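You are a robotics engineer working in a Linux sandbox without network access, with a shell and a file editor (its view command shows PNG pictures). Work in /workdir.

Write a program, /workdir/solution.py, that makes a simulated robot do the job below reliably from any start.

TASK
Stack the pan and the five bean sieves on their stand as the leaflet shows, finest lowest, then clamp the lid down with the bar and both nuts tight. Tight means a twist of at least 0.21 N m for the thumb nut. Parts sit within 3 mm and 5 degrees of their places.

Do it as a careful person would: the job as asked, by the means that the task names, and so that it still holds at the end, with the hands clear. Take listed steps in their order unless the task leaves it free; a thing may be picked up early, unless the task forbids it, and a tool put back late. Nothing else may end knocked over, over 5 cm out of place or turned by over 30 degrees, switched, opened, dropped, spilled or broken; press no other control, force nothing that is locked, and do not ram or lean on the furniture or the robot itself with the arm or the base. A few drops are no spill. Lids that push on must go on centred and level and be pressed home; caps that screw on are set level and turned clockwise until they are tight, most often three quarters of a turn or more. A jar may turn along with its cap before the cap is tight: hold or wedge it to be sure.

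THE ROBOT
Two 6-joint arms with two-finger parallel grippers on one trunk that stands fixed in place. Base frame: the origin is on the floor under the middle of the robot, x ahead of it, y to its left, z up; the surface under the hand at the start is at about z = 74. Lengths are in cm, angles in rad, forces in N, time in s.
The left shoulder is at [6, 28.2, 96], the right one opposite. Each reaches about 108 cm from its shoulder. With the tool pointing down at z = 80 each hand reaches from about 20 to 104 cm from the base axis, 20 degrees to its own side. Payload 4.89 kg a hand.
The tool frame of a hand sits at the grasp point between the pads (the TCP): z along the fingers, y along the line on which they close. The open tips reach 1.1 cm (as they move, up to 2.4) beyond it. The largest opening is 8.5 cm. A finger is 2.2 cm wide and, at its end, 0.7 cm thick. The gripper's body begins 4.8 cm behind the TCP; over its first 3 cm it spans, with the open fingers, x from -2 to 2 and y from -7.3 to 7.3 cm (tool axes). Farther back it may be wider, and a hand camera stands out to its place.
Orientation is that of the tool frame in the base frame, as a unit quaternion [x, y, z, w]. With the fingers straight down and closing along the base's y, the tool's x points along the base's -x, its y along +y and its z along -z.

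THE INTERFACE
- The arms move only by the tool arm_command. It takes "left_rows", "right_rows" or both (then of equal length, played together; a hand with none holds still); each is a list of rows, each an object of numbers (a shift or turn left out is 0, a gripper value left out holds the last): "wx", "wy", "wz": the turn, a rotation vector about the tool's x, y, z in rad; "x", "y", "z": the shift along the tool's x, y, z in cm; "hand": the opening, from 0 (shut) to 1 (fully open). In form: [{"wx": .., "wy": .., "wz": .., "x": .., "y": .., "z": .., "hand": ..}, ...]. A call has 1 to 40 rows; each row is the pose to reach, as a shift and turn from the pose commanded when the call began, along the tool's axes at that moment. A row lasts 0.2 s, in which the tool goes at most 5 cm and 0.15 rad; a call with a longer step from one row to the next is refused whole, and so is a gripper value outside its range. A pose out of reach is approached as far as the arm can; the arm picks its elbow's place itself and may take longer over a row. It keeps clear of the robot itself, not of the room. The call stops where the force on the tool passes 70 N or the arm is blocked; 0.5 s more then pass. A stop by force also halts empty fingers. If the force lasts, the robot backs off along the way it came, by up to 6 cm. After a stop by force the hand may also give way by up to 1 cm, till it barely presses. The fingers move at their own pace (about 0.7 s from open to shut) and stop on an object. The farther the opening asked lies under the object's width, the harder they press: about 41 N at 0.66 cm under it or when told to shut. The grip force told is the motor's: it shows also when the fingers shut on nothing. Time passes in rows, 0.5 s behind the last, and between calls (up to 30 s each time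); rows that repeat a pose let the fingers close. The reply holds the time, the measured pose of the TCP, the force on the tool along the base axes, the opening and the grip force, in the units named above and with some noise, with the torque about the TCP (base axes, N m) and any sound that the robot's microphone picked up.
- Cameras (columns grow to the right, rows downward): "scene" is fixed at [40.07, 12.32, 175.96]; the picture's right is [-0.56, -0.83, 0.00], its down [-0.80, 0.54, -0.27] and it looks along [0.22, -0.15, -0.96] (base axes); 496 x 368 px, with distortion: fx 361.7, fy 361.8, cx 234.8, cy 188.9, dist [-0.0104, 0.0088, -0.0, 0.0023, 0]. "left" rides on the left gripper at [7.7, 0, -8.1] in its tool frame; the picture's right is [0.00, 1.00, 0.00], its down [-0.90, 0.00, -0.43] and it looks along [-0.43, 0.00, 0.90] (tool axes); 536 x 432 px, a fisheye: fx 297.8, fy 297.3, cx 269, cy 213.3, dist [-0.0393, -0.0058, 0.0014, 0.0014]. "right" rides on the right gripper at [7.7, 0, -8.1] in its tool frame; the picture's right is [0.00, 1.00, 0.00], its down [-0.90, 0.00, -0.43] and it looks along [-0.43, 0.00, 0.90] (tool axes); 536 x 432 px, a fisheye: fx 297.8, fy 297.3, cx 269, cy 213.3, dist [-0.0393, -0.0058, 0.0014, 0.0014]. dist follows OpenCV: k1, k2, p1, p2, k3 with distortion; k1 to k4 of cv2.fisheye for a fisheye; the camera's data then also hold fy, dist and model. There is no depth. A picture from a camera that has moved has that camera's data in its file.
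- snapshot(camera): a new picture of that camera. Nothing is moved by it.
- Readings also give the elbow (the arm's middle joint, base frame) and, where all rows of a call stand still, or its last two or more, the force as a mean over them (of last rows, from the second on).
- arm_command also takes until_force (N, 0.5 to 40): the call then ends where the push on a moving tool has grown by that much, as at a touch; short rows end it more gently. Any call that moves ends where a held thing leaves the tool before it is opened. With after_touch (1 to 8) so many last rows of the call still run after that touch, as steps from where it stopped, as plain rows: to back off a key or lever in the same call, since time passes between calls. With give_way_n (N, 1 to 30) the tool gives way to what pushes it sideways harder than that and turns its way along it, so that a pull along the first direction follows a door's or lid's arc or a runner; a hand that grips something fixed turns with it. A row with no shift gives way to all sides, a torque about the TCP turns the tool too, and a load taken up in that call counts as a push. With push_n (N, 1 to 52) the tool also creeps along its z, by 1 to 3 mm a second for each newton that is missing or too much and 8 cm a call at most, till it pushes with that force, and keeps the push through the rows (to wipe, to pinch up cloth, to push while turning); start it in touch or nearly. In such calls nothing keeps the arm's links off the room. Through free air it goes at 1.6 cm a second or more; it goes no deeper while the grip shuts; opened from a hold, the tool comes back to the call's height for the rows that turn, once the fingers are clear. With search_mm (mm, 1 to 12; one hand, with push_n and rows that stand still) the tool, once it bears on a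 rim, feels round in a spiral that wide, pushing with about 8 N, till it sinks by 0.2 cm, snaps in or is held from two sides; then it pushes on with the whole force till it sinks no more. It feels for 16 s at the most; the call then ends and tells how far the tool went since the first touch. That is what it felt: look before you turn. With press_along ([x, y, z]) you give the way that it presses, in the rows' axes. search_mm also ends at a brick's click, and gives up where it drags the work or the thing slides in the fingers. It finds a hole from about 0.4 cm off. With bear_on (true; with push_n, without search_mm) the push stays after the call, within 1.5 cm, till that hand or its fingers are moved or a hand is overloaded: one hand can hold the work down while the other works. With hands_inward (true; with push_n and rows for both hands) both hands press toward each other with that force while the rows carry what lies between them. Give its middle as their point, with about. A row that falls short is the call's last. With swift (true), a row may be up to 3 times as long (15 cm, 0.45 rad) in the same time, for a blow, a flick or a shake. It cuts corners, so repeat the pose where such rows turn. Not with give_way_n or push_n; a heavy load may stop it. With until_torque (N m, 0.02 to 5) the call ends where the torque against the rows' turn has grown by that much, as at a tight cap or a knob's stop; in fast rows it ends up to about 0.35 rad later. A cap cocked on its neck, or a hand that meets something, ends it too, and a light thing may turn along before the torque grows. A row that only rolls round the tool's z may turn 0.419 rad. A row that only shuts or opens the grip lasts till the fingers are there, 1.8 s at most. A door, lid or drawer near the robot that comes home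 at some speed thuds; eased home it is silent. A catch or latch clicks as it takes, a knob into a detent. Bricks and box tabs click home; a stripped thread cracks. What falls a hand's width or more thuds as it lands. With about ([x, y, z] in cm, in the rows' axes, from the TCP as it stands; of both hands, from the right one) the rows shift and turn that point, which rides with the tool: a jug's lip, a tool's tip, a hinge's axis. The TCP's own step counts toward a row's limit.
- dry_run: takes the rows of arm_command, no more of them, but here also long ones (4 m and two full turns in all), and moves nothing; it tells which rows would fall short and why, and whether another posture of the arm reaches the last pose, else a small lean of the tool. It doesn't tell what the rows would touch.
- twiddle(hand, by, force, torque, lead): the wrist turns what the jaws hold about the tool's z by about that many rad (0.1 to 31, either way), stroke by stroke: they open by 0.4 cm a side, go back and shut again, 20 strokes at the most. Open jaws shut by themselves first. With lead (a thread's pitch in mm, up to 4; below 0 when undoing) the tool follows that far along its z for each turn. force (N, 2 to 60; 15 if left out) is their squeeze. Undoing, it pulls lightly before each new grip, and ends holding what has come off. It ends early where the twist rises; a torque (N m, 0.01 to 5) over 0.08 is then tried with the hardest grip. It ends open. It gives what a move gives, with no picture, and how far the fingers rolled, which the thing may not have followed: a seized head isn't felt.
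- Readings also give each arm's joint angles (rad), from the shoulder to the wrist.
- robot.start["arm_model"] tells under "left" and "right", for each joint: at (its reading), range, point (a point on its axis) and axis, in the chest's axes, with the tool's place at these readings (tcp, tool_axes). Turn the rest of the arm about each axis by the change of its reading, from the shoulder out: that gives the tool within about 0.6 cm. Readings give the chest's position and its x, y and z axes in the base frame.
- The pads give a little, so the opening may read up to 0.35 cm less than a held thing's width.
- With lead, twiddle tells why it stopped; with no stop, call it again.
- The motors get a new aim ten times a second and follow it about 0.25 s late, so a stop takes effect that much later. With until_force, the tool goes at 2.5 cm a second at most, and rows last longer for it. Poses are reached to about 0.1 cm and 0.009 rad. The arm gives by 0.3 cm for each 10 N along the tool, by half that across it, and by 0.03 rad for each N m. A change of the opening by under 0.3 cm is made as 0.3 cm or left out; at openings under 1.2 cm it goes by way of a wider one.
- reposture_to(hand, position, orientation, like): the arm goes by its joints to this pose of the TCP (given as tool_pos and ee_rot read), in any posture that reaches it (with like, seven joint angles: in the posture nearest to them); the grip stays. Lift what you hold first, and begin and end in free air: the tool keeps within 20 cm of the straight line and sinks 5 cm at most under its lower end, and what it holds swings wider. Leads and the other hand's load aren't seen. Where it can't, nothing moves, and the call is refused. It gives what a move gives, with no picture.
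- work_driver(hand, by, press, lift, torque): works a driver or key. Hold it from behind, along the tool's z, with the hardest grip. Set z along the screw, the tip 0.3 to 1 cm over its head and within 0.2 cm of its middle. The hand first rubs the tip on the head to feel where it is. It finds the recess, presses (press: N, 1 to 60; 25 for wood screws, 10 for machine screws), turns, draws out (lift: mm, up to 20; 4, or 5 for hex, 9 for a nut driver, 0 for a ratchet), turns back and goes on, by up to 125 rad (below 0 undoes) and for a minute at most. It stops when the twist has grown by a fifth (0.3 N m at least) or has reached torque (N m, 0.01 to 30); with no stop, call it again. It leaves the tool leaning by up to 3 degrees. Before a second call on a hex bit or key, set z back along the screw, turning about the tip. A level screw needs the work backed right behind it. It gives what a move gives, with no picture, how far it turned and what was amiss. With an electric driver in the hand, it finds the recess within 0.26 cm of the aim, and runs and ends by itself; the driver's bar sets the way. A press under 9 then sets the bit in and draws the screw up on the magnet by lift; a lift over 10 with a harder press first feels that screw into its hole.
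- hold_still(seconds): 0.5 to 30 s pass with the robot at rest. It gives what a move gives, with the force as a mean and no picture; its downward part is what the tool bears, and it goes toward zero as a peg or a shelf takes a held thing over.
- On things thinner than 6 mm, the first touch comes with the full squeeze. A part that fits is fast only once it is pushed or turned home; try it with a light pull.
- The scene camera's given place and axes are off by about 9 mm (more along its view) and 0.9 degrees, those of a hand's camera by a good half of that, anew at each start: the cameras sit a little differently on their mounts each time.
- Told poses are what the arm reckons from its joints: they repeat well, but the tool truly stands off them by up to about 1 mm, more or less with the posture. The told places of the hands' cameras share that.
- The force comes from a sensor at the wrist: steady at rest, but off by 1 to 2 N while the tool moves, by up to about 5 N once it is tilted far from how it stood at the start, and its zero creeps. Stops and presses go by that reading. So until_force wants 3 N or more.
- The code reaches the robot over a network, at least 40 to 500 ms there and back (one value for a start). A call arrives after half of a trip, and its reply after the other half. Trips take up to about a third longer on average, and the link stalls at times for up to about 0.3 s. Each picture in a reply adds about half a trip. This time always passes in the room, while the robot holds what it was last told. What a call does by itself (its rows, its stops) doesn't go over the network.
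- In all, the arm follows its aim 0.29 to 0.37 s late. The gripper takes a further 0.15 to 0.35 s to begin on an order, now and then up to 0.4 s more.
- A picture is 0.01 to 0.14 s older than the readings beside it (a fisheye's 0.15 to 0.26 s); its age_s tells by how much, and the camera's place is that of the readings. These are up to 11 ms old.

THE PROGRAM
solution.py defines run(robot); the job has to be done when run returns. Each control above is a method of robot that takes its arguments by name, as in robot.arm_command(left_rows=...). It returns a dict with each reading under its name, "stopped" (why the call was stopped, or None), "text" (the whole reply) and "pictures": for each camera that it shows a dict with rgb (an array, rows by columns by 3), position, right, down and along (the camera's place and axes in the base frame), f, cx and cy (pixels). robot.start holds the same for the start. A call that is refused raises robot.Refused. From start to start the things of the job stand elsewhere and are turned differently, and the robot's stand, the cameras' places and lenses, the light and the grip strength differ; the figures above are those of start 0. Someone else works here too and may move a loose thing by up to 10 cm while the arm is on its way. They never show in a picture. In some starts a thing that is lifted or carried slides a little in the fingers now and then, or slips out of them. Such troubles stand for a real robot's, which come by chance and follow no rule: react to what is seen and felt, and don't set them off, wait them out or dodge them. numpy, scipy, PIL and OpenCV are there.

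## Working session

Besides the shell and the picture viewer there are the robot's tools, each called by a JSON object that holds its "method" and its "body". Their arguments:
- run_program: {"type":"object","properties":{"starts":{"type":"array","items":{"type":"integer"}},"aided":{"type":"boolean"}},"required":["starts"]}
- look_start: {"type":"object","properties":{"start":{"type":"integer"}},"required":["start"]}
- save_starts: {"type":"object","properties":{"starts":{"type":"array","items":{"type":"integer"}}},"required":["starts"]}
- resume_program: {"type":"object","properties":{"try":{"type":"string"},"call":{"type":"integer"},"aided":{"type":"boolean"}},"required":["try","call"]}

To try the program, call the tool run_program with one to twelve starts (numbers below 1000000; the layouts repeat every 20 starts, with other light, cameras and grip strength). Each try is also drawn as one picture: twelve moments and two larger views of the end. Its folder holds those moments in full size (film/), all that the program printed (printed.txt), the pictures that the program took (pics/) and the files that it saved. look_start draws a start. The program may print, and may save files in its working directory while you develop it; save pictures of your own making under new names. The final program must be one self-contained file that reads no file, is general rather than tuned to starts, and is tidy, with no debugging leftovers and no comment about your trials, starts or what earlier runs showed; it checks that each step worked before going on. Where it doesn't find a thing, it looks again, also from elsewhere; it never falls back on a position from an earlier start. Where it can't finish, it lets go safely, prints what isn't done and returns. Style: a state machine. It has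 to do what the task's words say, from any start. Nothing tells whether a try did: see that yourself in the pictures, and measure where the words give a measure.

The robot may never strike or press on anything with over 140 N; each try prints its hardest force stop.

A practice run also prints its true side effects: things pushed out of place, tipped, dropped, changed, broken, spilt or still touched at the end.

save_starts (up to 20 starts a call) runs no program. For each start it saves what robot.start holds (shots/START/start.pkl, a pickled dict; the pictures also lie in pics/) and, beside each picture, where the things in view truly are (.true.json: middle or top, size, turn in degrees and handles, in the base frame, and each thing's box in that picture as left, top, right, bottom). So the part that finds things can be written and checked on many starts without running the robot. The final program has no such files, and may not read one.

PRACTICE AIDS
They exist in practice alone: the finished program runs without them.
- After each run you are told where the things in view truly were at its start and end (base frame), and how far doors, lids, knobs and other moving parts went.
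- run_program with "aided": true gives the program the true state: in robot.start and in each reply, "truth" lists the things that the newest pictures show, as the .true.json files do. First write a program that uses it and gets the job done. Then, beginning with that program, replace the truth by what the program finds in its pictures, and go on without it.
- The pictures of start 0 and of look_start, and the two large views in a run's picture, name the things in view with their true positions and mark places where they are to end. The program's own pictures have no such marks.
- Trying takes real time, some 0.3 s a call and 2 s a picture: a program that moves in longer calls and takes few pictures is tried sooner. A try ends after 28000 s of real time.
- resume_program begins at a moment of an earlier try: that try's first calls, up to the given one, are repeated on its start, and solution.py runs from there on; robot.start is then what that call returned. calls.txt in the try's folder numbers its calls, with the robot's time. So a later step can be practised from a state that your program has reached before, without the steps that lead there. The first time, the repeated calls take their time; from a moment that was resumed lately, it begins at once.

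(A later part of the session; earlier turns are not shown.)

{"method": "run_program", "body": {"starts": [0,3,4,10], "aided": true}}

```text
start 0: the program ran to its end; ended at 864 s after 512 calls; force stops 0; side effects: sv bar was dropped, not set down; sv was dropped, not set down; sv was dropped, not set down; sv nut0 was dropped, not set down; sv was dropped, not set down; sv lid was dropped, not set down; picture: runs/016_start0/film.png
truly, at the start (base frame, cm): sieve stand middle [69.0, -9.0, 85.1], turned -94.0 degrees; silver catch pan middle [68.4, -28.6, 75.8], turned -66.0 degrees; blue sieve middle [71.1, 17.8, 75.8], turned -76.0 degrees; green sieve middle [67.2, -45.9, 75.8], turned 7.0 degrees; yellow sieve middle [85.7, 20.8, 75.8], turned 83.0 degrees; orange sieve middle [83.5, 1.5, 75.8], turned -90.0 degrees; red sieve middle [55.0, 14.6, 75.8], turned 119.0 degrees; sieve lid middle [83.5, -14.5, 75.7], turned 90.0 degrees; black clamp bar middle [57.6, -13.5, 74.6], turned -89.0 degrees; thumb nut middle [53.2, 0.8, 74.8], turned -151.0 degrees; thumb nut middle [41.5, -21.6, 74.8], turned 88.0 degrees; cork stopper middle [65.5, 30.0, 75.1], turned 90.0 degrees; cork stopper middle [65.5, 36.8, 75.1], turned 90.0 degrees; cork stopper middle [72.3, 30.0, 75.1], turned 90.0 degrees; cork stopper middle [72.3, 36.8, 75.1], turned 90.0 degrees; cork stopper middle [79.1, 30.0, 75.1], turned 90.0 degrees
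truly, at the end (base frame, cm): sieve stand middle [69.0, -9.0, 85.1], turned -94.0 degrees; silver catch pan middle [68.5, -28.5, 75.8], turned -66.0 degrees; blue sieve middle [72.1, 10.8, 75.8], turned -105.0 degrees; green sieve middle [54.6, -30.8, 75.8], turned 149.0 degrees; yellow sieve middle [72.6, 10.7, 79.1], turned 87.0 degrees; orange sieve middle [83.8, 1.2, 75.8], turned -89.0 degrees; red sieve middle [62.3, 3.1, 76.9], turned 124.0 degrees; sieve lid middle [83.1, -12.8, 75.7], turned 96.0 degrees; black clamp bar middle [57.7, -13.2, 74.6], turned -90.0 degrees; thumb nut middle [68.3, -2.5, 77.5], turned 145.0 degrees; thumb nut middle [44.5, -1.7, 74.8], turned -7.0 degrees; cork stopper middle [65.5, 36.8, 75.1], turned 90.0 degrees; cork stopper middle [65.5, 30.0, 75.1], turned 90.0 degrees
0.1 call 415
      find green 0.77 (54.61 -30.88 74.00 t 0.0 0.0 y 0.0)
== approach green right t 713.9 call 418
      find green 0.75 (54.62 -30.89 74.00 t 0.0 0.0 y 0.0)
      grasp right (50.14 -28.30 77.80 t 0.0 0.0 y -120.0) moved 0.01 gap 6.98 drag None
== take green right t 719.3 call 421
      grip 0.45 [-0.26 -0.38  0.63] (50.15 -28.31 77.85 t -0.1 0.4 y -119.6)
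      in hand green (-0.06 -5.17 3.83 t -0.3 0.3 y -119.6) 0.66 | loose (-0.07 -5.14 3.77 t 0.0 0.2 y -119.6) 0.67 
== _sight green right t 728.9 call 427
RECOVERED green
   [429 t=736.4 stopped in row 14 (right hand): the force on the tool changed by as much as was asked; the]
== approach green right t 740.4 call 431
      find red 0.89 (55.06 14.62 74.00 t 0.0 0.0 y 0.0)
      grasp right (53.73 9.62 77.80 t 0.0 0.0 y 165.0) moved 0.05 gap 4.71 drag None
== take red right t 746.0 call 434
      grip 0.45 [ 0.11 -0.29  0.28] (53.74 9.62 77.77 t 0.2 -0.0 y 164.8)
      in hand red (0.03 5.16 3.77 t -0.2 -0.0 y 164.8) 0.96 | loose (0.02 5.13 3.69 t 0.1 -0.1 y 164.8) 1.00 
== _sight red right t 755.6 call 440
DROP red from (55.06 14.62 74.00 t 0.0 0.0 y 0.0) share 0.57 at [ 65.4  -3.2 103.5] stand (69.06 -8.89 74.00 t 0.0 0.0 y 86.0)
TRUTH [([62.3, 3.1, 76.9], [73.8, 79.9], 13)]
red: dropped
== recover red right t 766.1 call 445
== locate red right t 768.9 call 447
      stand (69.13 -9.08 74.00 t 0.0 0.0 y 85.6) 0.8760330578512396
      seated red (0.33 0.06 0.00 t 0.1 0.0 y -0.0) 0.045454545454545456
      on stack red (1.17 1.35 0.05 t -0.2 -0.6 y 0.0) 0.0718954248366013
      find red 0.40 None
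      find red 0.40 None
      find red 0.40 None
      find red 0.40 None
      find red 0.40 None
      find red 0.40 None
      find red 0.40 None
      find red 0.40 None
      find red 0.40 None
      find red 0.40 None
      find red 0.40 None
      find red 0.40 None
      find red 0.40 None
      find red 0.40 None
      find red 0.40 None
      find red 0.40 None
      find red 0.40 None
      find red 0.40 None
      find red 0.40 None
red: the red is nowhere to be seen
== _give_up red left t 858.5 call 510
LOST red
== finish red left t 861.1 call 511
Not done: the orange is not in place; the pan is not in place; the first nut is not in place; the second nut is not in place; the lid is not in place; the bar is not in place; the blue is not in place; the yellow is not in place; the green is not in place; the red is not in place.
robot time 864.3 calls 512 real 1113 wall 00:40:30 cpu 55.5

start 3: the program ran to its end; ended at 1042 s after 517 calls; force stops 0; side effects: sv nut1 was dropped, not set down; sv was dropped, not set down; sv was dropped, not set down; sv bar was dropped, not set down; sv nut0 was dropped, not set down; picture: runs/016_start3/film.png
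truly, at the start (base frame, cm): sieve stand middle [64.8, -6.4, 85.1], turned -88.0 degrees; silver catch pan middle [77.5, -23.5, 75.8], turned 90.0 degrees; blue sieve middle [63.2, 24.9, 75.8], turned -155.0 degrees; green sieve middle [60.3, -39.4, 75.8], turned -105.0 degrees; yellow sieve middle [77.5, 20.0, 75.8], turned -90.0 degrees; orange sieve middle [78.5, 6.5, 75.8], turned -90.0 degrees; red sieve middle [58.7, 10.9, 75.8], turned -89.0 degrees; sieve lid middle [78.5, -9.5, 75.7], turned 90.0 degrees; black clamp bar middle [47.8, -5.6, 74.6], turned -53.0 degrees; thumb nut middle [59.6, -21.5, 74.8], turned -17.0 degrees; thumb nut middle [64.6, -28.6, 74.8], turned -173.0 degrees; cork stopper middle [67.3, 35.0, 75.1], turned 90.0 degrees; cork stopper middle [74.1, 35.0, 75.1], turned 90.0 degrees; cork stopper middle [60.5, 35.0, 75.1], turned 90.0 degrees; cork stopper middle [67.3, 41.8, 75.1], turned 90.0 degrees; cork stopper middle [74.1, 41.8, 75.1], turned 90.0 degrees
truly, at the end (base frame, cm): sieve stand middle [64.8, -6.4, 85.1], turned -88.0 degrees; silver catch pan middle [77.5, -23.5, 75.8], turned 90.0 degrees; blue sieve middle [60.2, 6.0, 78.9], turned 116.0 degrees; green sieve middle [60.3, -39.4, 75.8], turned -105.0 degrees; yellow sieve middle [73.7, 11.2, 77.9], turned -146.0 degrees; orange sieve middle [78.6, 6.4, 75.8], turned -91.0 degrees; red sieve middle [58.7, 10.9, 75.8], turned -89.0 degrees; sieve lid middle [78.5, -9.5, 75.7], turned 90.0 degrees; black clamp bar middle [53.2, -5.1, 76.2], turned -18.0 degrees; thumb nut middle [50.0, -14.0, 74.8], turned 116.0 degrees; thumb nut middle [59.1, -11.8, 76.8], turned 143.0 degrees; cork stopper middle [60.5, 41.8, 75.1], turned 90.0 degrees; cork stopper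 middle [60.5, 35.0, 75.1], turned 90.0 degrees; cork stopper middle [67.3, 41.8, 75.1], turned 90.0 degrees; cork stopper middle [67.3, 35.0, 75.1], turned 90.0 degrees
ll 374
== locate yellow left t 753.2 call 376
      stand (64.63 -6.35 74.00 t 0.0 0.0 y 91.6) 0.8227146814404432
      seated yellow (-0.15 -0.30 -0.00 t -0.0 -0.0 y 0.0) 0
      on stack yellow (1.97 -1.97 0.68 t 0.1 5.6 y -0.0) 0.041666666666666664
      find yellow 0.40 None
      find yellow 0.40 None
      find yellow 0.40 None
      find yellow 0.40 None
      find yellow 0.40 None
      find yellow 0.40 None
      find yellow 0.40 None
      find yellow 0.40 None
      find yellow 0.40 None
      find yellow 0.40 None
      find yellow 0.40 None
      find yellow 0.40 None
      find yellow 0.40 None
      find yellow 0.40 None
      find yellow 0.40 None
      find yellow 0.40 None
      find yellow 0.40 None
      find yellow 0.40 None
      find yellow 0.40 None
yellow: the yellow is nowhere to be seen
== _give_up yellow right t 850.8 call 439
LOST yellow
== approach yellow right t 853.5 call 440
green: no hand can get at it
== recover green right t 853.5 call 440
== locate green right t 873.6 call 442
      find green 0.81 (60.32 -39.51 74.00 t 0.0 0.0 y 0.0)
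== approach green right t 878.1 call 445
green: no hand can get at it
== recover green right t 878.1 call 445
== locate green right t 898.5 call 447
      find green 0.83 (60.34 -39.47 74.00 t 0.0 0.0 y 0.0)
== approach green right t 901.9 call 450
green: no hand can get at it
== _give_up green right t 901.9 call 450
LOST green
== approach green right t 920.9 call 451
red: no hand can get at it
== recover red right t 920.9 call 451
== locate red right t 937.1 call 453
      find red 0.40 None
      find red 0.40 None
      find red 0.40 None
      find red 0.40 None
      find red 0.40 None
      find red 0.40 None
      find red 0.40 None
      find red 0.40 None
      find red 0.40 None
      find red 0.40 None
      find red 0.40 None
      find red 0.40 None
      find red 0.40 None
      find red 0.40 None
      find red 0.40 None
      find red 0.40 None
      find red 0.40 None
      find red 0.40 None
      find red 0.40 None
red: the red is nowhere to be seen
== _give_up red left t 1035.8 call 515
LOST red
== finish red left t 1038.1 call 516
Not done: the orange is not in place; the pan is not in place; the first nut is not in place; the second nut is not in place; the lid is not in place; the bar is not in place; the blue is not in place; the yellow is not in place; the green is not in place; the red is not in place.
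robot time 1041.4 calls 517 real 1337 wall 00:44:13 cpu 185.1

start 4: the program ran to its end; ended at 922 s after 542 calls; force stops 0; side effects: sv was dropped, not set down; sv nut0 was dropped, not set down; sv was dropped, not set down; sv nut1 was dropped, not set down; sv was dropped, not set down; sv was dropped, not set down; picture: runs/016_start4/film.png
truly, at the start (base frame, cm): sieve stand middle [63.4, -0.5, 85.1], turned -97.0 degrees; silver catch pan middle [70.4, -24.1, 75.8], turned 98.0 degrees; blue sieve middle [63.9, 23.8, 75.8], turned -80.0 degrees; green sieve middle [73.4, -41.4, 75.8], turned 24.0 degrees; yellow sieve middle [77.3, 24.1, 75.8], turned 177.0 degrees; orange sieve middle [78.5, 6.5, 75.8], turned -90.0 degrees; red sieve middle [38.2, 11.2, 75.8], turned -153.0 degrees; sieve lid middle [78.5, -9.5, 75.7], turned 90.0 degrees; black clamp bar middle [42.5, -10.3, 74.6], turned 90.0 degrees; thumb nut middle [53.9, -31.0, 74.8], turned 43.0 degrees; thumb nut middle [60.3, -20.6, 74.8], turned 111.0 degrees; cork stopper middle [60.5, 35.0, 75.1], turned 90.0 degrees; cork stopper middle [67.3, 35.0, 75.1], turned 90.0 degrees; cork stopper middle [60.5, 41.8, 75.1], turned 90.0 degrees; cork stopper middle [67.3, 41.8, 75.1], turned 90.0 degrees; cork stopper middle [74.1, 35.0, 75.1], turned 90.0 degrees
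truly, at the end (base frame, cm): sieve stand middle [63.4, -0.5, 85.1], turned -97.0 degrees; silver catch pan middle [70.4, -24.1, 75.8], turned 98.0 degrees; blue sieve middle [39.5, 47.2, 75.8], turned -21.0 degrees; green sieve middle [69.3, -24.3, 79.3], turned 60.0 degrees; yellow sieve middle [63.1, 15.2, 75.8], turned -40.0 degrees; orange sieve middle [78.6, 6.4, 75.8], turned -90.0 degrees; red sieve middle [53.1, 2.1, 76.9], turned -139.0 degrees; sieve lid middle [77.6, -8.2, 75.7], turned 98.0 degrees; black clamp bar middle [40.6, -10.6, 74.6], turned 89.0 degrees; thumb nut middle [57.9, -12.8, 74.8], turned 24.0 degrees; thumb nut middle [63.1, -21.9, 74.8], turned 126.0 degrees; cork stopper middle [60.5, 41.8, 75.1], turned 90.0 degrees; cork stopper middle [60.5, 35.0, 75.1], turned 90.0 degrees; cork stopper middle [67.3, 41.8, 75.1], turned 90.0 degrees; cork stopper middle [67.3, 35.0, 75.1], turned 90.0 degrees
0 call 398
== locate green right t 697.2 call 400
      find green 0.40 None
      find green 0.40 None
      find green 0.40 None
      find green 0.40 None
      find green 0.40 None
      find green 0.40 None
      find green 0.40 None
      find green 0.40 None
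      find green 0.40 None
      find green 0.40 None
      find green 0.40 None
      find green 0.40 None
      find green 0.40 None
      find green 0.40 None
      find green 0.40 None
      find green 0.40 None
      find green 0.40 None
      find green 0.40 None
      find green 0.40 None
green: the green is nowhere to be seen
== _give_up green left t 787.0 call 460
LOST green
== approach green left t 789.4 call 461
      find red 0.88 (38.16 11.13 74.00 t 0.0 0.0 y 0.0)
      grasp left (34.51 7.47 77.80 t 0.0 0.0 y 135.0) moved 0.20 gap 8.40 drag None
== take red left t 796.4 call 464
      grip 0.43 [-0.53  0.45  1.06] (34.53 7.45 77.81 t -0.2 -0.2 y 135.2)
      in hand red (0.01 5.01 3.79 t 0.0 -0.2 y 135.2) 0.99 | loose (0.01 4.99 3.76 t 0.2 -0.1 y 135.2) 0.97 
== _sight red left t 806.2 call 470
DROP red from (38.16 11.13 74.00 t 0.0 0.0 y 0.0) share 0.68 at [ 54.   -1.7 103.5] stand (63.32 -0.66 74.00 t 0.0 0.0 y 82.8)
TRUTH [([53.1, 2.1, 76.9], [73.3, 80.4], 14)]
red: dropped
== recover red left t 817.1 call 475
== locate red left t 820.3 call 477
      stand (63.36 -0.68 74.00 t 0.0 0.0 y 82.8) 0.7916666666666666
      seated red (-0.06 -0.18 0.00 t 0.0 -0.0 y 0.0) 0.012987012987012988
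      on stack red (-1.15 0.57 0.64 t 5.1 -2.8 y 0.1) 0.045454545454545456
      find red 0.40 None
      find red 0.40 None
      find red 0.40 None
      find red 0.40 None
      find red 0.40 None
      find red 0.40 None
      find red 0.40 None
      find red 0.40 None
      find red 0.40 None
      find red 0.40 None
      find red 0.40 None
      find red 0.40 None
      find red 0.40 None
      find red 0.40 None
      find red 0.40 None
      find red 0.40 None
      find red 0.40 None
      find red 0.40 None
      find red 0.40 None
red: the red is nowhere to be seen
== _give_up red right t 915.9 call 540
LOST red
== finish red right t 918.4 call 541
Not done: the orange is not in place; the pan is not in place; the first nut is not in place; the second nut is not in place; the lid is not in place; the bar is not in place; the blue is not in place; the yellow is not in place; the green is not in place; the red is not in place.
robot time 921.7 calls 542 real 1155 wall 00:41:12 cpu 41.0

start 10: the program ran to its end; ended at 900 s after 484 calls; force stops 0; side effects: sv was dropped, not set down; sv nut1 was dropped, not set down; sv was dropped, not set down; sv nut0 was dropped, not set down; sv lid was dropped, not set down; sv was dropped, not set down; picture: runs/016_start10/film.png
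truly, at the start (base frame, cm): sieve stand middle [60.6, -10.6, 85.1], turned 0.0 degrees; silver catch pan middle [72.6, -40.1, 75.8], turned 91.0 degrees; blue sieve middle [64.0, 6.6, 75.8], turned -101.0 degrees; green sieve middle [55.8, -42.8, 75.8], turned -65.0 degrees; yellow sieve middle [84.2, 14.4, 75.8], turned -89.0 degrees; orange sieve middle [77.9, -0.1, 75.8], turned -91.0 degrees; red sieve middle [42.5, 7.3, 75.8], turned 55.0 degrees; sieve lid middle [77.8, -18.3, 75.7], turned 84.0 degrees; black clamp bar middle [56.5, -27.2, 74.6], turned 179.0 degrees; thumb nut middle [43.7, -5.9, 74.8], turned -26.0 degrees; thumb nut middle [43.3, -13.6, 74.8], turned -59.0 degrees; cork stopper middle [67.3, 25.0, 75.1], turned 90.0 degrees; cork stopper middle [60.5, 25.0, 75.1], turned 90.0 degrees; cork stopper middle [74.1, 25.0, 75.1], turned 90.0 degrees; cork stopper middle [67.3, 31.8, 75.1], turned 90.0 degrees; cork stopper middle [60.5, 31.8, 75.1], turned 90.0 degrees
truly, at the end (base frame, cm): sieve stand middle [60.6, -10.6, 85.1], turned 0.0 degrees; silver catch pan middle [72.6, -40.1, 75.8], turned 91.0 degrees; blue sieve middle [62.9, 2.7, 75.8], turned -68.0 degrees; green sieve middle [59.7, -23.3, 76.8], turned -25.0 degrees; yellow sieve middle [74.8, 18.2, 75.8], turned -100.0 degrees; orange sieve middle [77.9, -0.1, 75.8], turned -91.0 degrees; red sieve middle [42.5, 7.3, 75.8], turned 55.0 degrees; sieve lid middle [77.6, -18.2, 75.7], turned 87.0 degrees; black clamp bar middle [56.6, -26.0, 74.6], turned 175.0 degrees; thumb nut middle [54.2, -4.5, 76.8], turned -52.0 degrees; thumb nut middle [51.0, -47.8, 75.5], turned 108.0 degrees; cork stopper middle [60.5, 31.8, 75.1], turned 90.0 degrees; oak display block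 middle [64.5, 55.2, 75.6], turned -90.0 degrees; cork stopper middle [60.5, 25.0, 75.1], turned 90.0 degrees
opped in row 14 (left hand): the force on the tool changed by as much as was asked; the ]
== approach yellow left t 670.1 call 391
      find green 0.73 (55.84 -42.99 74.00 t 0.0 0.0 y 0.0)
      grasp right (58.43 -38.51 77.80 t 0.0 0.0 y 150.0) moved 0.10 gap 6.28 drag None
== take green right t 677.4 call 395
      grip 0.43 [0.81 0.2  0.41] (58.43 -38.46 77.78 t -0.1 0.0 y 149.8)
      in hand green (-0.01 -5.18 3.78 t 0.1 -0.0 y 149.8) 0.88 | loose (0.01 -5.16 3.74 t -0.0 0.1 y 149.8) 0.86 
== _sight green right t 686.8 call 401
DROP green from (55.84 -42.99 74.00 t 0.0 0.0 y 0.0) share 0.64 at [ 60.1 -15.5 103.5] stand (60.72 -10.65 74.00 t 0.0 0.0 y -0.4)
TRUTH [([59.7, -23.3, 76.8], [73.6, 80.0], 12)]
green: dropped
== recover green right t 697.1 call 406
== locate green right t 700.6 call 408
      stand (60.59 -10.65 74.00 t 0.0 0.0 y -0.3) 0.8584474885844748
      seated green (0.16 0.00 -0.00 t 0.0 -0.0 y 0.0) 0
      on stack green (-1.44 -2.07 0.28 t -5.1 -2.9 y -0.1) 0.043209876543209874
      find green 0.40 None
      find green 0.40 None
      find green 0.40 None
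      find green 0.40 None
      find green 0.40 None
      find green 0.40 None
      find green 0.40 None
      find green 0.40 None
      find green 0.40 None
      find green 0.40 None
      find green 0.40 None
      find green 0.40 None
      find green 0.40 None
      find green 0.40 None
      find green 0.40 None
      find green 0.40 None
      find green 0.40 None
      find green 0.40 None
      find green 0.40 None
green: the green is nowhere to be seen
== _give_up green left t 789.4 call 471
LOST green
== approach green left t 791.7 call 472
red: no hand can get at it
== recover red left t 791.7 call 472
== locate red left t 824.0 call 474
      find red 0.95 (42.66 7.28 74.00 t 0.0 0.0 y 0.0)
== approach red left t 828.3 call 477
red: no hand can get at it
== recover red left t 828.3 call 477
== locate red left t 861.6 call 479
      find red 0.95 (42.64 7.25 74.00 t 0.0 0.0 y 0.0)
== approach red left t 864.7 call 482
red: no hand can get at it
== _give_up red left t 864.7 call 482
LOST red
== finish red left t 897.3 call 483
Not done: the orange is not in place; the pan is not in place; the first nut is not in place; the second nut is not in place; the lid is not in place; the bar is not in place; the blue is not in place; the yellow is not in place; the green is not in place; the red is not in place.
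robot time 900.3 calls 484 real 1193 wall 00:41:50 cpu 151.7
```

```bash
cd /workdir && for s in 0 3 4 10; do echo "-- $s"; grep "^DROP\|^TRUTH\|^LOST\|^RECOV" runs/016_start$s/printed.txt | sed 's/ t 0.0 0.0 y [-0-9.]*//g; s/stand.*//; s/ 74.00//' | awk '/^DROP/{printf "\n%s",$0; next}{printf " | %s",$0}' | cut -c1-230; echo; done
```

```text
-- 0

DROP first nut from (41.58 -21.68) share 0 at [ 41.6 -21.7 103. ]  | TRUTH [([53.2, 0.8, 74.8], [74.0, 75.6], 0), ([54.9, -9.8, 75.0], [73.5, 76.6], 26)]
DROP first nut from (50.50 -12.75) share 0.41 at [ 55.5 -13.8 103.5]  | TRUTH [([53.2, 0.8, 74.8], [74.0, 75.6], 0), ([44.5, -1.8, 74.8], [74.0, 75.6], 180)] | RECOVERED first nut
DROP second nut from (53.30 0.84) share 0.24 at [ 56.    0.5 103.5]  | TRUTH [([67.2, -1.6, 77.5], [75.5, 79.5], 90), ([44.5, -1.7, 74.8], [74.0, 75.6], 180)] | LOST second nut
DROP lid from (83.57 -14.51) share 0.03 at [ 83.5 -14.5 102.7]  | TRUTH [([83.1, -12.8, 75.7], [74.0, 77.5], 0)] | RECOVERED lid
DROP bar from (57.77 -13.54) share 0.02 at [ 57.7 -13.6 102.2]  | TRUTH [([57.8, -13.2, 74.6], [74.0, 75.2], 0)] | RECOVERED bar
DROP blue from (71.19 17.82) share 0 at [ 66.2  18.8 103.5]  | TRUTH [([64.1, 20.9, 75.8], [74.0, 77.6], 0)]
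DROP blue from (64.23 21.01) share 0.5 at [ 70.5   7.7 103.5]  | TRUTH [([71.9, 10.7, 75.8], [74.0, 77.6], 0)] | RECOVERED blue
DROP yellow from (85.78 20.90) share 0.18 at [ 79.   14.8 103.5]  | TRUTH [([80.8, 17.8, 75.8], [74.0, 77.6], 0)]
DROP yellow from (80.87 17.91) share 0.41 at [ 72.    9.7 103.5]  | TRUTH [([72.6, 10.7, 79.1], [75.7, 82.6], 16)] | LOST yellow
DROP green from (67.23 -45.98) share 0.39 at [ 65.1 -28.2 103.5]  | TRUTH [([54.5, -30.8, 75.8], [74.0, 77.6], 0)] | RECOVERED green
DROP red from (55.06 14.62) share 0.57 at [ 65.4  -3.2 103.5]  | TRUTH [([62.3, 3.1, 76.9], [73.8, 79.9], 13)] | LOST red

-- 3

DROP first nut from (59.65 -21.51) share 0 at [ 59.6 -21.5 103. ]  | TRUTH [([59.2, -21.5, 74.8], [74.0, 75.6], 0), ([64.6, -28.6, 74.8], [74.0, 75.6], 0)]
DROP first nut from (59.28 -21.51) share 0.29 at [ 60.5 -19.9 103.5]  | TRUTH [([50.0, -13.9, 74.8], [74.0, 75.6], 180), ([64.6, -28.6, 74.8], [74.0, 75.6], 0)] | RECOVERED first nut
DROP second nut from (64.65 -28.69) share 0.16 at [ 64.6 -26.2 103.5]  | TRUTH [([50.0, -14.0, 74.8], [74.0, 75.6], 180), ([54.8, -14.4, 74.8], [74.0, 75.6], 0)]
DROP second nut from (54.80 -20.35) share 0.57 at [ 60.3  -8.3 103.5]  | TRUTH [([50.0, -14.0, 74.8], [74.0, 75.6], 180), ([58.8, -10.8, 77.1], [75.2, 78.9], 39)] | LOST second nut | LOST lid
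DROP bar from (47.72 -5.50) share 0.28 at [ 50.1  -4.3 103.5]  | TRUTH [([53.3, -5.0, 76.2], [74.0, 78.5], 10)] | RECOVERED bar
DROP blue from (63.33 24.79) share 0 at [ 58.2  24.7 103.5]  | TRUTH [([57.2, 25.5, 75.8], [74.0, 77.6], 0)]
DROP blue from (57.26 25.41) share 0.46 at [ 60.2  10.2 103.5]  | TRUTH [([60.2, 6.0, 78.9], [75.7, 82.2], 15)] | LOST blue
DROP yellow from (77.38 20.11) share 0.11 at [ 79.   21.6 103.5]  | TRUTH [([80.1, 23.7, 75.8], [74.0, 77.6], 0)]
DROP yellow from (79.97 23.83) share 0.47 at [ 75.9   9.5 103.5]  | TRUTH [([73.7, 11.2, 77.9], [73.2, 82.6], 30)] | LOST yellow | LOST green | LOST red

-- 4

DROP first nut from (60.35 -20.63) share 0 at [ 60.4 -20.6 102.6]  | TRUTH [([53.9, -31.0, 74.8], [74.0, 75.6], 0), ([64.4, -37.6, 74.8], [74.0, 75.6], 0)]
DROP first nut from (64.41 -37.59) share 0.5 at [ 63.3 -21.7 103.5]  | TRUTH [([53.9, -31.0, 74.8], [74.0, 75.6], 0), ([63.1, -21.9, 74.8], [74.0, 75.6], 0)] | RECOVERED first nut
DROP second nut from (53.96 -31.02) share 0.01 at [ 53.9 -31.1 102.4]  | TRUTH [([50.0, -37.4, 74.8], [74.0, 75.6], 0), ([63.1, -21.9, 74.8], [74.0, 75.6], 0)]
DROP second nut from (49.99 -37.40) share 0.56 at [ 58.  -12.5 103.5]  | TRUTH [([57.9, -12.7, 74.8], [74.0, 75.6], 0), ([63.1, -21.9, 74.8], [74.0, 75.6], 0)] | RECOVERED second nut
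DROP lid from (78.46 -9.50) share 0.11 at [ 78.1  -9.2 103.5]  | TRUTH [([77.7, -8.3, 75.7], [74.0, 77.5], 0)] | RECOVERED lid
DROP bar from (42.52 -10.31) share 0.12 at [ 42.5 -10.3 102.6]  | TRUTH [([40.6, -10.7, 74.6], [74.0, 75.2], 0)] | RECOVERED bar
DROP blue from (63.82 23.71) share 0 at [ 59.3  20.8 103.5]  | TRUTH [([40.0, 51.1, 106.1], [104.3, 107.9], 0)] | LOST blue
DROP yellow from (77.18 24.03) share 0.0 at [ 80.7  27.4 103.5]  | TRUTH [([80.0, 26.2, 75.8], [74.0, 77.6], 0)]
DROP yellow from (79.90 26.05) share 0.57 at [ 74.2  11.4 103.5]  | TRUTH [([63.1, 15.2, 75.8], [74.0, 77.6], 0)] | LOST yellow
DROP green from (73.40 -41.42) share 0.53 at [ 64.1 -19.1 103.5]  | TRUTH [([69.3, -24.3, 79.3], [74.2, 84.5], 28)] | LOST green
DROP red from (38.16 11.13) share 0.68 at [ 54.   -1.7 103.5]  | TRUTH [([53.1, 2.1, 76.9], [73.3, 80.4], 14)] | LOST red

-- 10

DROP first nut from (43.34 -13.54) share 0 at [ 43.3 -13.5 103.1]  | TRUTH [([43.7, -5.9, 74.8], [74.0, 75.6], 0), ([43.3, -13.5, 74.8], [74.0, 75.6], 0)]
DROP first nut from (43.34 -13.47) share 0.42 at [ 46.3 -12.7 103.5]  | TRUTH [([43.7, -5.9, 74.8], [74.0, 75.6], 0), ([51.0, -47.8, 75.5], [73.4, 77.6], 90)] | LOST first nut
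DROP second nut from (43.78 -5.87) share 0.24 at [ 48.7  -6.9 103.5]  | TRUTH [([54.2, -4.5, 76.8], [76.0, 77.6], 0), ([51.0, -47.8, 75.5], [73.4, 77.6], 90)] | LOST second nut
DROP lid from (77.79 -18.40) share 0.02 at [ 77.8 -18.3 102.8]  | TRUTH [([77.6, -18.2, 75.7], [74.0, 77.5], 0)] | RECOVERED lid
DROP bar from (56.52 -27.21) share 0.28 at [ 57.3 -24.3 103.5]  | TRUTH [([56.5, -26.0, 74.6], [74.0, 75.2], 0)] | RECOVERED bar
DROP blue from (64.00 6.58) share 0 at [ 65.2   0.9 103.5]  | TRUTH [([64.9, 2.8, 75.8], [74.0, 77.6], 0)]
DROP blue from (65.05 2.75) share 0.32 at [ 62.9   4.4 103.5]  | TRUTH [([62.9, 2.6, 75.8], [74.0, 77.6], 0)] | RECOVERED blue
DROP yellow from (84.33 14.36) share 0.07 at [ 83.   19.4 103.3]  | TRUTH [([82.7, 19.4, 75.8], [74.0, 77.6], 0)]
DROP yellow from (82.83 19.35) share 0.35 at [ 74.2  14.7 103.5]  | TRUTH [([74.7, 18.1, 75.8], [74.0, 77.6], 0)] | RECOVERED yellow
DROP green from (55.84 -42.99) share 0.64 at [ 60.1 -15.5 103.5]  | TRUTH [([59.7, -23.3, 76.8], [73.6, 80.0], 12)] | LOST green | LOST red
```

```bash
cd /workdir && ls && cat build.sh && wc -l src/*.py && cat src/a_base.py src/b_model.py
```

```text
__pycache__
build.sh
cal0.npy
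cal0.py
dev.py
lay.py
lib0.py
logs.py
mock.py
mont.py
o0.txt
o1.txt
pics
replay.py
runs
shots
solution.py
src
src_v1
start0
t1.py
t10.py
t11.py
t12.py
t2.py
t3.py
t4.py
t5.py
t6.py
t7.py
t8.py
t9.py
v
vis0.py
#!/bin/bash
cd /workdir
if [ "$1" = final ]; then cat src/[a-h]_*.py | grep -v '# dbg$' | cat -s | python3 -c "
import sys,re
s=sys.stdin.read()
s=re.sub(r'\n+(?=(def |class |# -----))', '\n\n\n', s)
s=re.sub(r'(# -{20,}[^\n]*)\n\n\n', r'\1\n\n', s)
sys.stdout.write(s)" > solution.py
else cat src/[a-h]_*.py $@ src/z_dev.py > solution.py; fi
python3 -m py_compile solution.py && wc -l solution.py
   92 src/a_base.py
  167 src/b_model.py
  345 src/c_vision.py
  184 src/d_arm.py
  669 src/e_job.py
    2 src/t_am.py
   19 src/t_bar.py
   46 src/t_drop.py
   11 src/t_dry.py
    1 src/t_resume.py
   18 src/t_survey.py
   35 src/t_torque.py
   32 src/z_dev.py
 1621 total
"""Stack the pan, the five sieves and the lid on their stand and clamp them with the bar and nuts.

Lengths are in cm, angles in rad.  Poses are 4 x 4 matrices in the base frame; a part's own frame
has its origin in the middle of its foot and z up.
"""
import cv2
import numpy as np
from scipy.spatial.transform import Rotation

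TABLE = 74.0
TRAVEL = 103.5          # height of the TCP at which hand and load pass over the rods
UP = np.array([0.0, 0.0, 1.0])


class Trouble(Exception):
    """A step did not work out."""


# ---------------------------------------------------------------- geometry

def unit(v):
    return v / (np.linalg.norm(v, axis=-1, keepdims=True) + 1e-12)


def wrap(angle):
    return (angle + np.pi) % (2 * np.pi) - np.pi


def direction(angle):
    return np.stack([np.cos(angle), np.sin(angle), 0 * angle], -1)


def frame(position=(0, 0, 0), turn=(0, 0, 0)):
    pose = np.eye(4)
    pose[:3, :3] = Rotation.from_rotvec(turn).as_matrix()
    pose[:3, 3] = position
    return pose


def upright(x, y, z=TABLE, yaw=0.0):
    return frame((x, y, z), (0, 0, yaw))


def carry(pose, points):
    return points @ pose[:3, :3].T + pose[:3, 3]


def inverse(pose):
    return np.linalg.inv(pose)


def shifted(pose, shift):
    return frame(shift) @ pose


def raised(pose, height):
    return shifted(pose, height * UP)


def yaw_of(pose):
    return np.arctan2(pose[1, 0], pose[0, 0])


def tilt_of(pose):
    return np.arccos(np.clip(pose[2, 2], -1, 1))


def apart(a, b):
    """Distance between two poses as seen from above."""
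    return np.linalg.norm(a[:2, 3] - b[:2, 3])


def facing(pose, like, freely=False):
    """The pose, turned about its own axis (freely, or by a half turn) to face as another does."""
    turn = wrap(yaw_of(like) - yaw_of(pose))
    return pose @ frame(turn=(turn if freely else np.pi * np.round(turn / np.pi)) * UP)


def hand_pose(position, heading, lean=(0, 0)):
    """Fingers down, the camera's side toward `heading`, then leaned by a level rotation vector."""
    pose = frame(position, (lean[0], lean[1], 0))
    x = direction(heading)
    pose[:3, :3] = pose[:3, :3] @ np.column_stack([x, np.cross(-UP, x), -UP])
    return pose


def heading_and_lean(pose):
    axis = np.cross(-UP, pose[:3, 2])
    lean = unit(axis) * np.arctan2(np.linalg.norm(axis), -pose[2, 2])
    return yaw_of(frame(turn=-lean) @ pose), lean[:2]


# ---------------------------------------------------------------- the parts

BRIGHT = np.ones(3) / 3
ANY = np.zeros(3)


def tint(hue):
    """Weights on red, green and blue that answer to a hue and not to grey."""
    return np.cos(np.radians(hue - np.array([0, 120, 240]))) * 2 / 3


class Solid:
    """An upright cylinder (one half size) or box (two), or a hole of that form.

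    `tone` is the colour measure that falls from inside to outside of its edges, None if these are not used.
    """

    def __init__(self, half, low, high, tone=None, x=0.0, hole=False, bevel=0.0, ledge=0.0, sides=False, spacing=0.4):
        self.half, self.round = np.broadcast_to(half, 2), np.isscalar(half)
        self.low, self.high, self.middle = low, high, np.array([x, 0.0, 0.0])
        self.tone, self.hole, self.bevel, self.ledge, self.sides = tone, hole, bevel, ledge, sides
        if self.round:
            count = max(16, int(2 * np.pi * half / spacing))
            self.outward = direction(np.arange(count) * 2 * np.pi / count)
            self.rim = self.middle + half * self.outward
        else:
            rims, normals = [], []
            for k in range(4):
                steps = np.arange(-1, 1, spacing / half[1 - k % 2])[1:] * (half[1 - k % 2] - bevel)
                normal, along = direction(k * np.pi / 2), direction((k + 1) * np.pi / 2)
                rims.append(self.middle + half[k % 2] * normal + np.outer(steps, along))
                normals.append(np.tile(normal, (len(steps), 1)))
            self.rim, self.outward = np.vstack(rims), np.vstack(normals)
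        if hole:
            self.outward = -self.outward

    def edges(self, eye):
        """Points of its outline as seen from the eye, with their tangents and the way out of the material."""
        outward, along = self.outward, np.cross(UP, self.outward)
        facing = np.sum((eye - self.rim) * outward, 1) > 0
        points = self.rim + np.where(facing[:, None], self.low * UP + self.ledge * outward, self.high * UP)
        if self.bevel:
            normal = unit(np.cross(along, points - eye))
            normal *= np.sign(np.sum(normal * outward, 1))[:, None]
            points += self.bevel * (normal - outward - np.outer(np.where(facing, -1, 1), UP))
        if self.hole:
            share = (np.where(facing, self.high, self.low) - eye[2]) / (points[:, 2] - eye[2])
            through = eye + share[:, None] * (points - eye) - self.middle
            keep = np.hypot(through[:, 0], through[:, 1]) < self.half[0] + 0.02 - self.ledge * ~facing
            points, along, outward = points[keep], along[keep], outward[keep]
        if self.sides:
            heights = np.outer(np.arange(self.low + 0.2, self.high - 0.1, 0.4), UP)
            for side in np.outer((1, -1), unit(np.cross(UP, eye - self.middle))):
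                points = np.vstack([points, self.middle + self.half[0] * side + heights])
                along = np.vstack([along, np.tile(UP, (len(heights), 1))])
                outward = np.vstack([outward, np.tile(side, (len(heights), 1))])
        return points, along, outward

    def hides(self, eye, points, margin):
        """Which points lie behind it, seen from the eye."""
        start, ray = eye - self.middle, points - eye + 1e-9
        lower = np.r_[-self.half, self.low] - margin
        upper = np.r_[self.half, self.high] + margin
        a, b = (lower - start) / ray, (upper - start) / ray
        enter, leave = np.minimum(a, b).max(1), np.maximum(a, b).min(1)
        if self.round:
            square = np.sum(ray[:, :2] ** 2, 1)
            nearest = -(ray[:, :2] @ start[:2]) / square
            chord = np.sqrt(np.maximum(nearest ** 2 - (start[:2] @ start[:2] - upper[0] ** 2) / square, 0))
            enter, leave = np.maximum(enter, nearest - chord), np.minimum(leave, nearest + chord)
        return np.maximum(enter, 0) < np.minimum(leave, 1)

    def distance(self, points):
        """How far points are from it, taking it to reach down to the table."""
        flat = np.abs((points - self.middle)[:, :2])
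        beside = np.linalg.norm(flat, axis=1, keepdims=True) - self.half[0] if self.round else flat - self.half
        gaps = np.column_stack([beside, points[:, 2] - self.high])
        return np.linalg.norm(np.maximum(gaps, 0), axis=1) + np.minimum(gaps.max(1), 0)


class Part:
    """A thing of the job: what it looks like, and where it was last seen."""

    def __init__(self, name, kind, solids, hue=None):
        self.name, self.kind, self.solids, self.hue = name, kind, solids, hue
        self.round = solids[0].round
        self.pose = None

    def edges(self, eye):
        found = []
        for solid in self.solids:
            if solid.tone is not None:
                points, along, outward = solid.edges(eye)
                keep = np.ones(len(points), bool)
                for other in self.solids:
                    if other is not solid and other.high > solid.high and not other.hole:
                        keep &= ~other.hides(eye, points + 0.25 * outward, 0.02)
                found.append(np.hstack([points, along, outward, np.tile(solid.tone, (len(points), 1))])[keep])
        return np.hsplit(np.vstack(found), 4)


def gap_to(points, parts):
    """The least distance from the points to the parts."""
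    return min(solid.distance(carry(inverse(part.pose), points)).min() for part in parts
               for solid in part.solids if not solid.hole and solid.high - solid.low > 0.1)


RING, WALL, PITCH, SPIGOT = 5.35, 0.35, 2.8, 0.8
PLATE, ROD, ROD_TOP = 2.0, 7.6, 22.3
NUT, NUT_HEIGHT, BAR_HEIGHT, LID_TOP = 1.46, 1.6, 1.2, 1.25
BAR_SEAT = PLATE + 6 * PITCH + LID_TOP - 0.05
SIEVES = {"blue": 222, "green": 124, "yellow": 47, "orange": 23, "red": 1}      # finest first; hue
BRASS = 42


def circle(radius, height, tone=ANY, hole=False, spacing=0.4):
    return Solid(radius, height - 0.001, height, tone, hole=hole, spacing=spacing)


def sieve(name, hue):
    top = SPIGOT + PITCH
    return Part(name, "ring", [Solid(RING, SPIGOT, top, tint(hue)),
                               Solid(RING - WALL, 1.0, top + 0.03, tint(hue), hole=True, ledge=0.3)], hue)


def pan():
    top = SPIGOT + PITCH
    return Part("pan", "ring", [Solid(RING, SPIGOT, top, ANY), circle(RING - 0.04, top),
                                Solid(RING - WALL, 1.0, top, ANY, hole=True), circle(RING - WALL, top, hole=True)])


def lid():
    return Part("lid", "lid", [Solid(RING, SPIGOT, LID_TOP), circle(RING, LID_TOP),
                               Solid(0.84, LID_TOP, 3.3, -BRIGHT, sides=True, spacing=0.2)])


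def bar():
    holes = [Solid(radius, 0.05, BAR_HEIGHT, -BRIGHT, x, hole=True) for radius, x in ((0.5, -ROD), (1.05, 0), (0.5, ROD))]
    return Part("bar", "bar", [Solid((9.2, 1.7), 0, BAR_HEIGHT, -BRIGHT, bevel=0.05, spacing=0.3), *holes])


def nut(name):
    return Part(name, "nut", [Solid(NUT, 0.4, NUT_HEIGHT, tint(BRASS), spacing=0.3), circle(NUT, NUT_HEIGHT, spacing=0.3),
                              circle(0.42, NUT_HEIGHT, BRIGHT, hole=True)])


def stand():
    solids = [Solid((9.8, 6.6), 0.4, PLATE, -BRIGHT, bevel=0.25)]
    for x in (-ROD, ROD):
        solids += [Solid(0.8, PLATE, PLATE + 0.8, ANY, x), Solid(0.4, PLATE + 0.8, ROD_TOP, ANY, x, sides=True)]
    return Part("stand", "stand", solids)


def rod_tip():
    return Part("rod", "rod", [Solid(0.4, -1.1, 0, BRIGHT, bevel=0.05, sides=True, spacing=0.1)])


def hand_solids(width):
    """The gripper as boxes, each with its frame in the tool's."""
    solids = [(frame(), Solid((2.0, 4.0), -9.0, -4.8))]
    for side in (-1, 1):
        for near, far, depth, low, high in ((0, 0.7, 1.1, -1.4, 2.4), (0.3, 1.5, 1.35, -3.0, 1.3),
                                            (0.2, 7.3 - width / 2, 2.0, -9.0, -2.2)):
            solids.append((frame((0, side * (width + near + far) / 2, 0)), Solid((depth, (far - near) / 2), low, high)))
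    return solids
```

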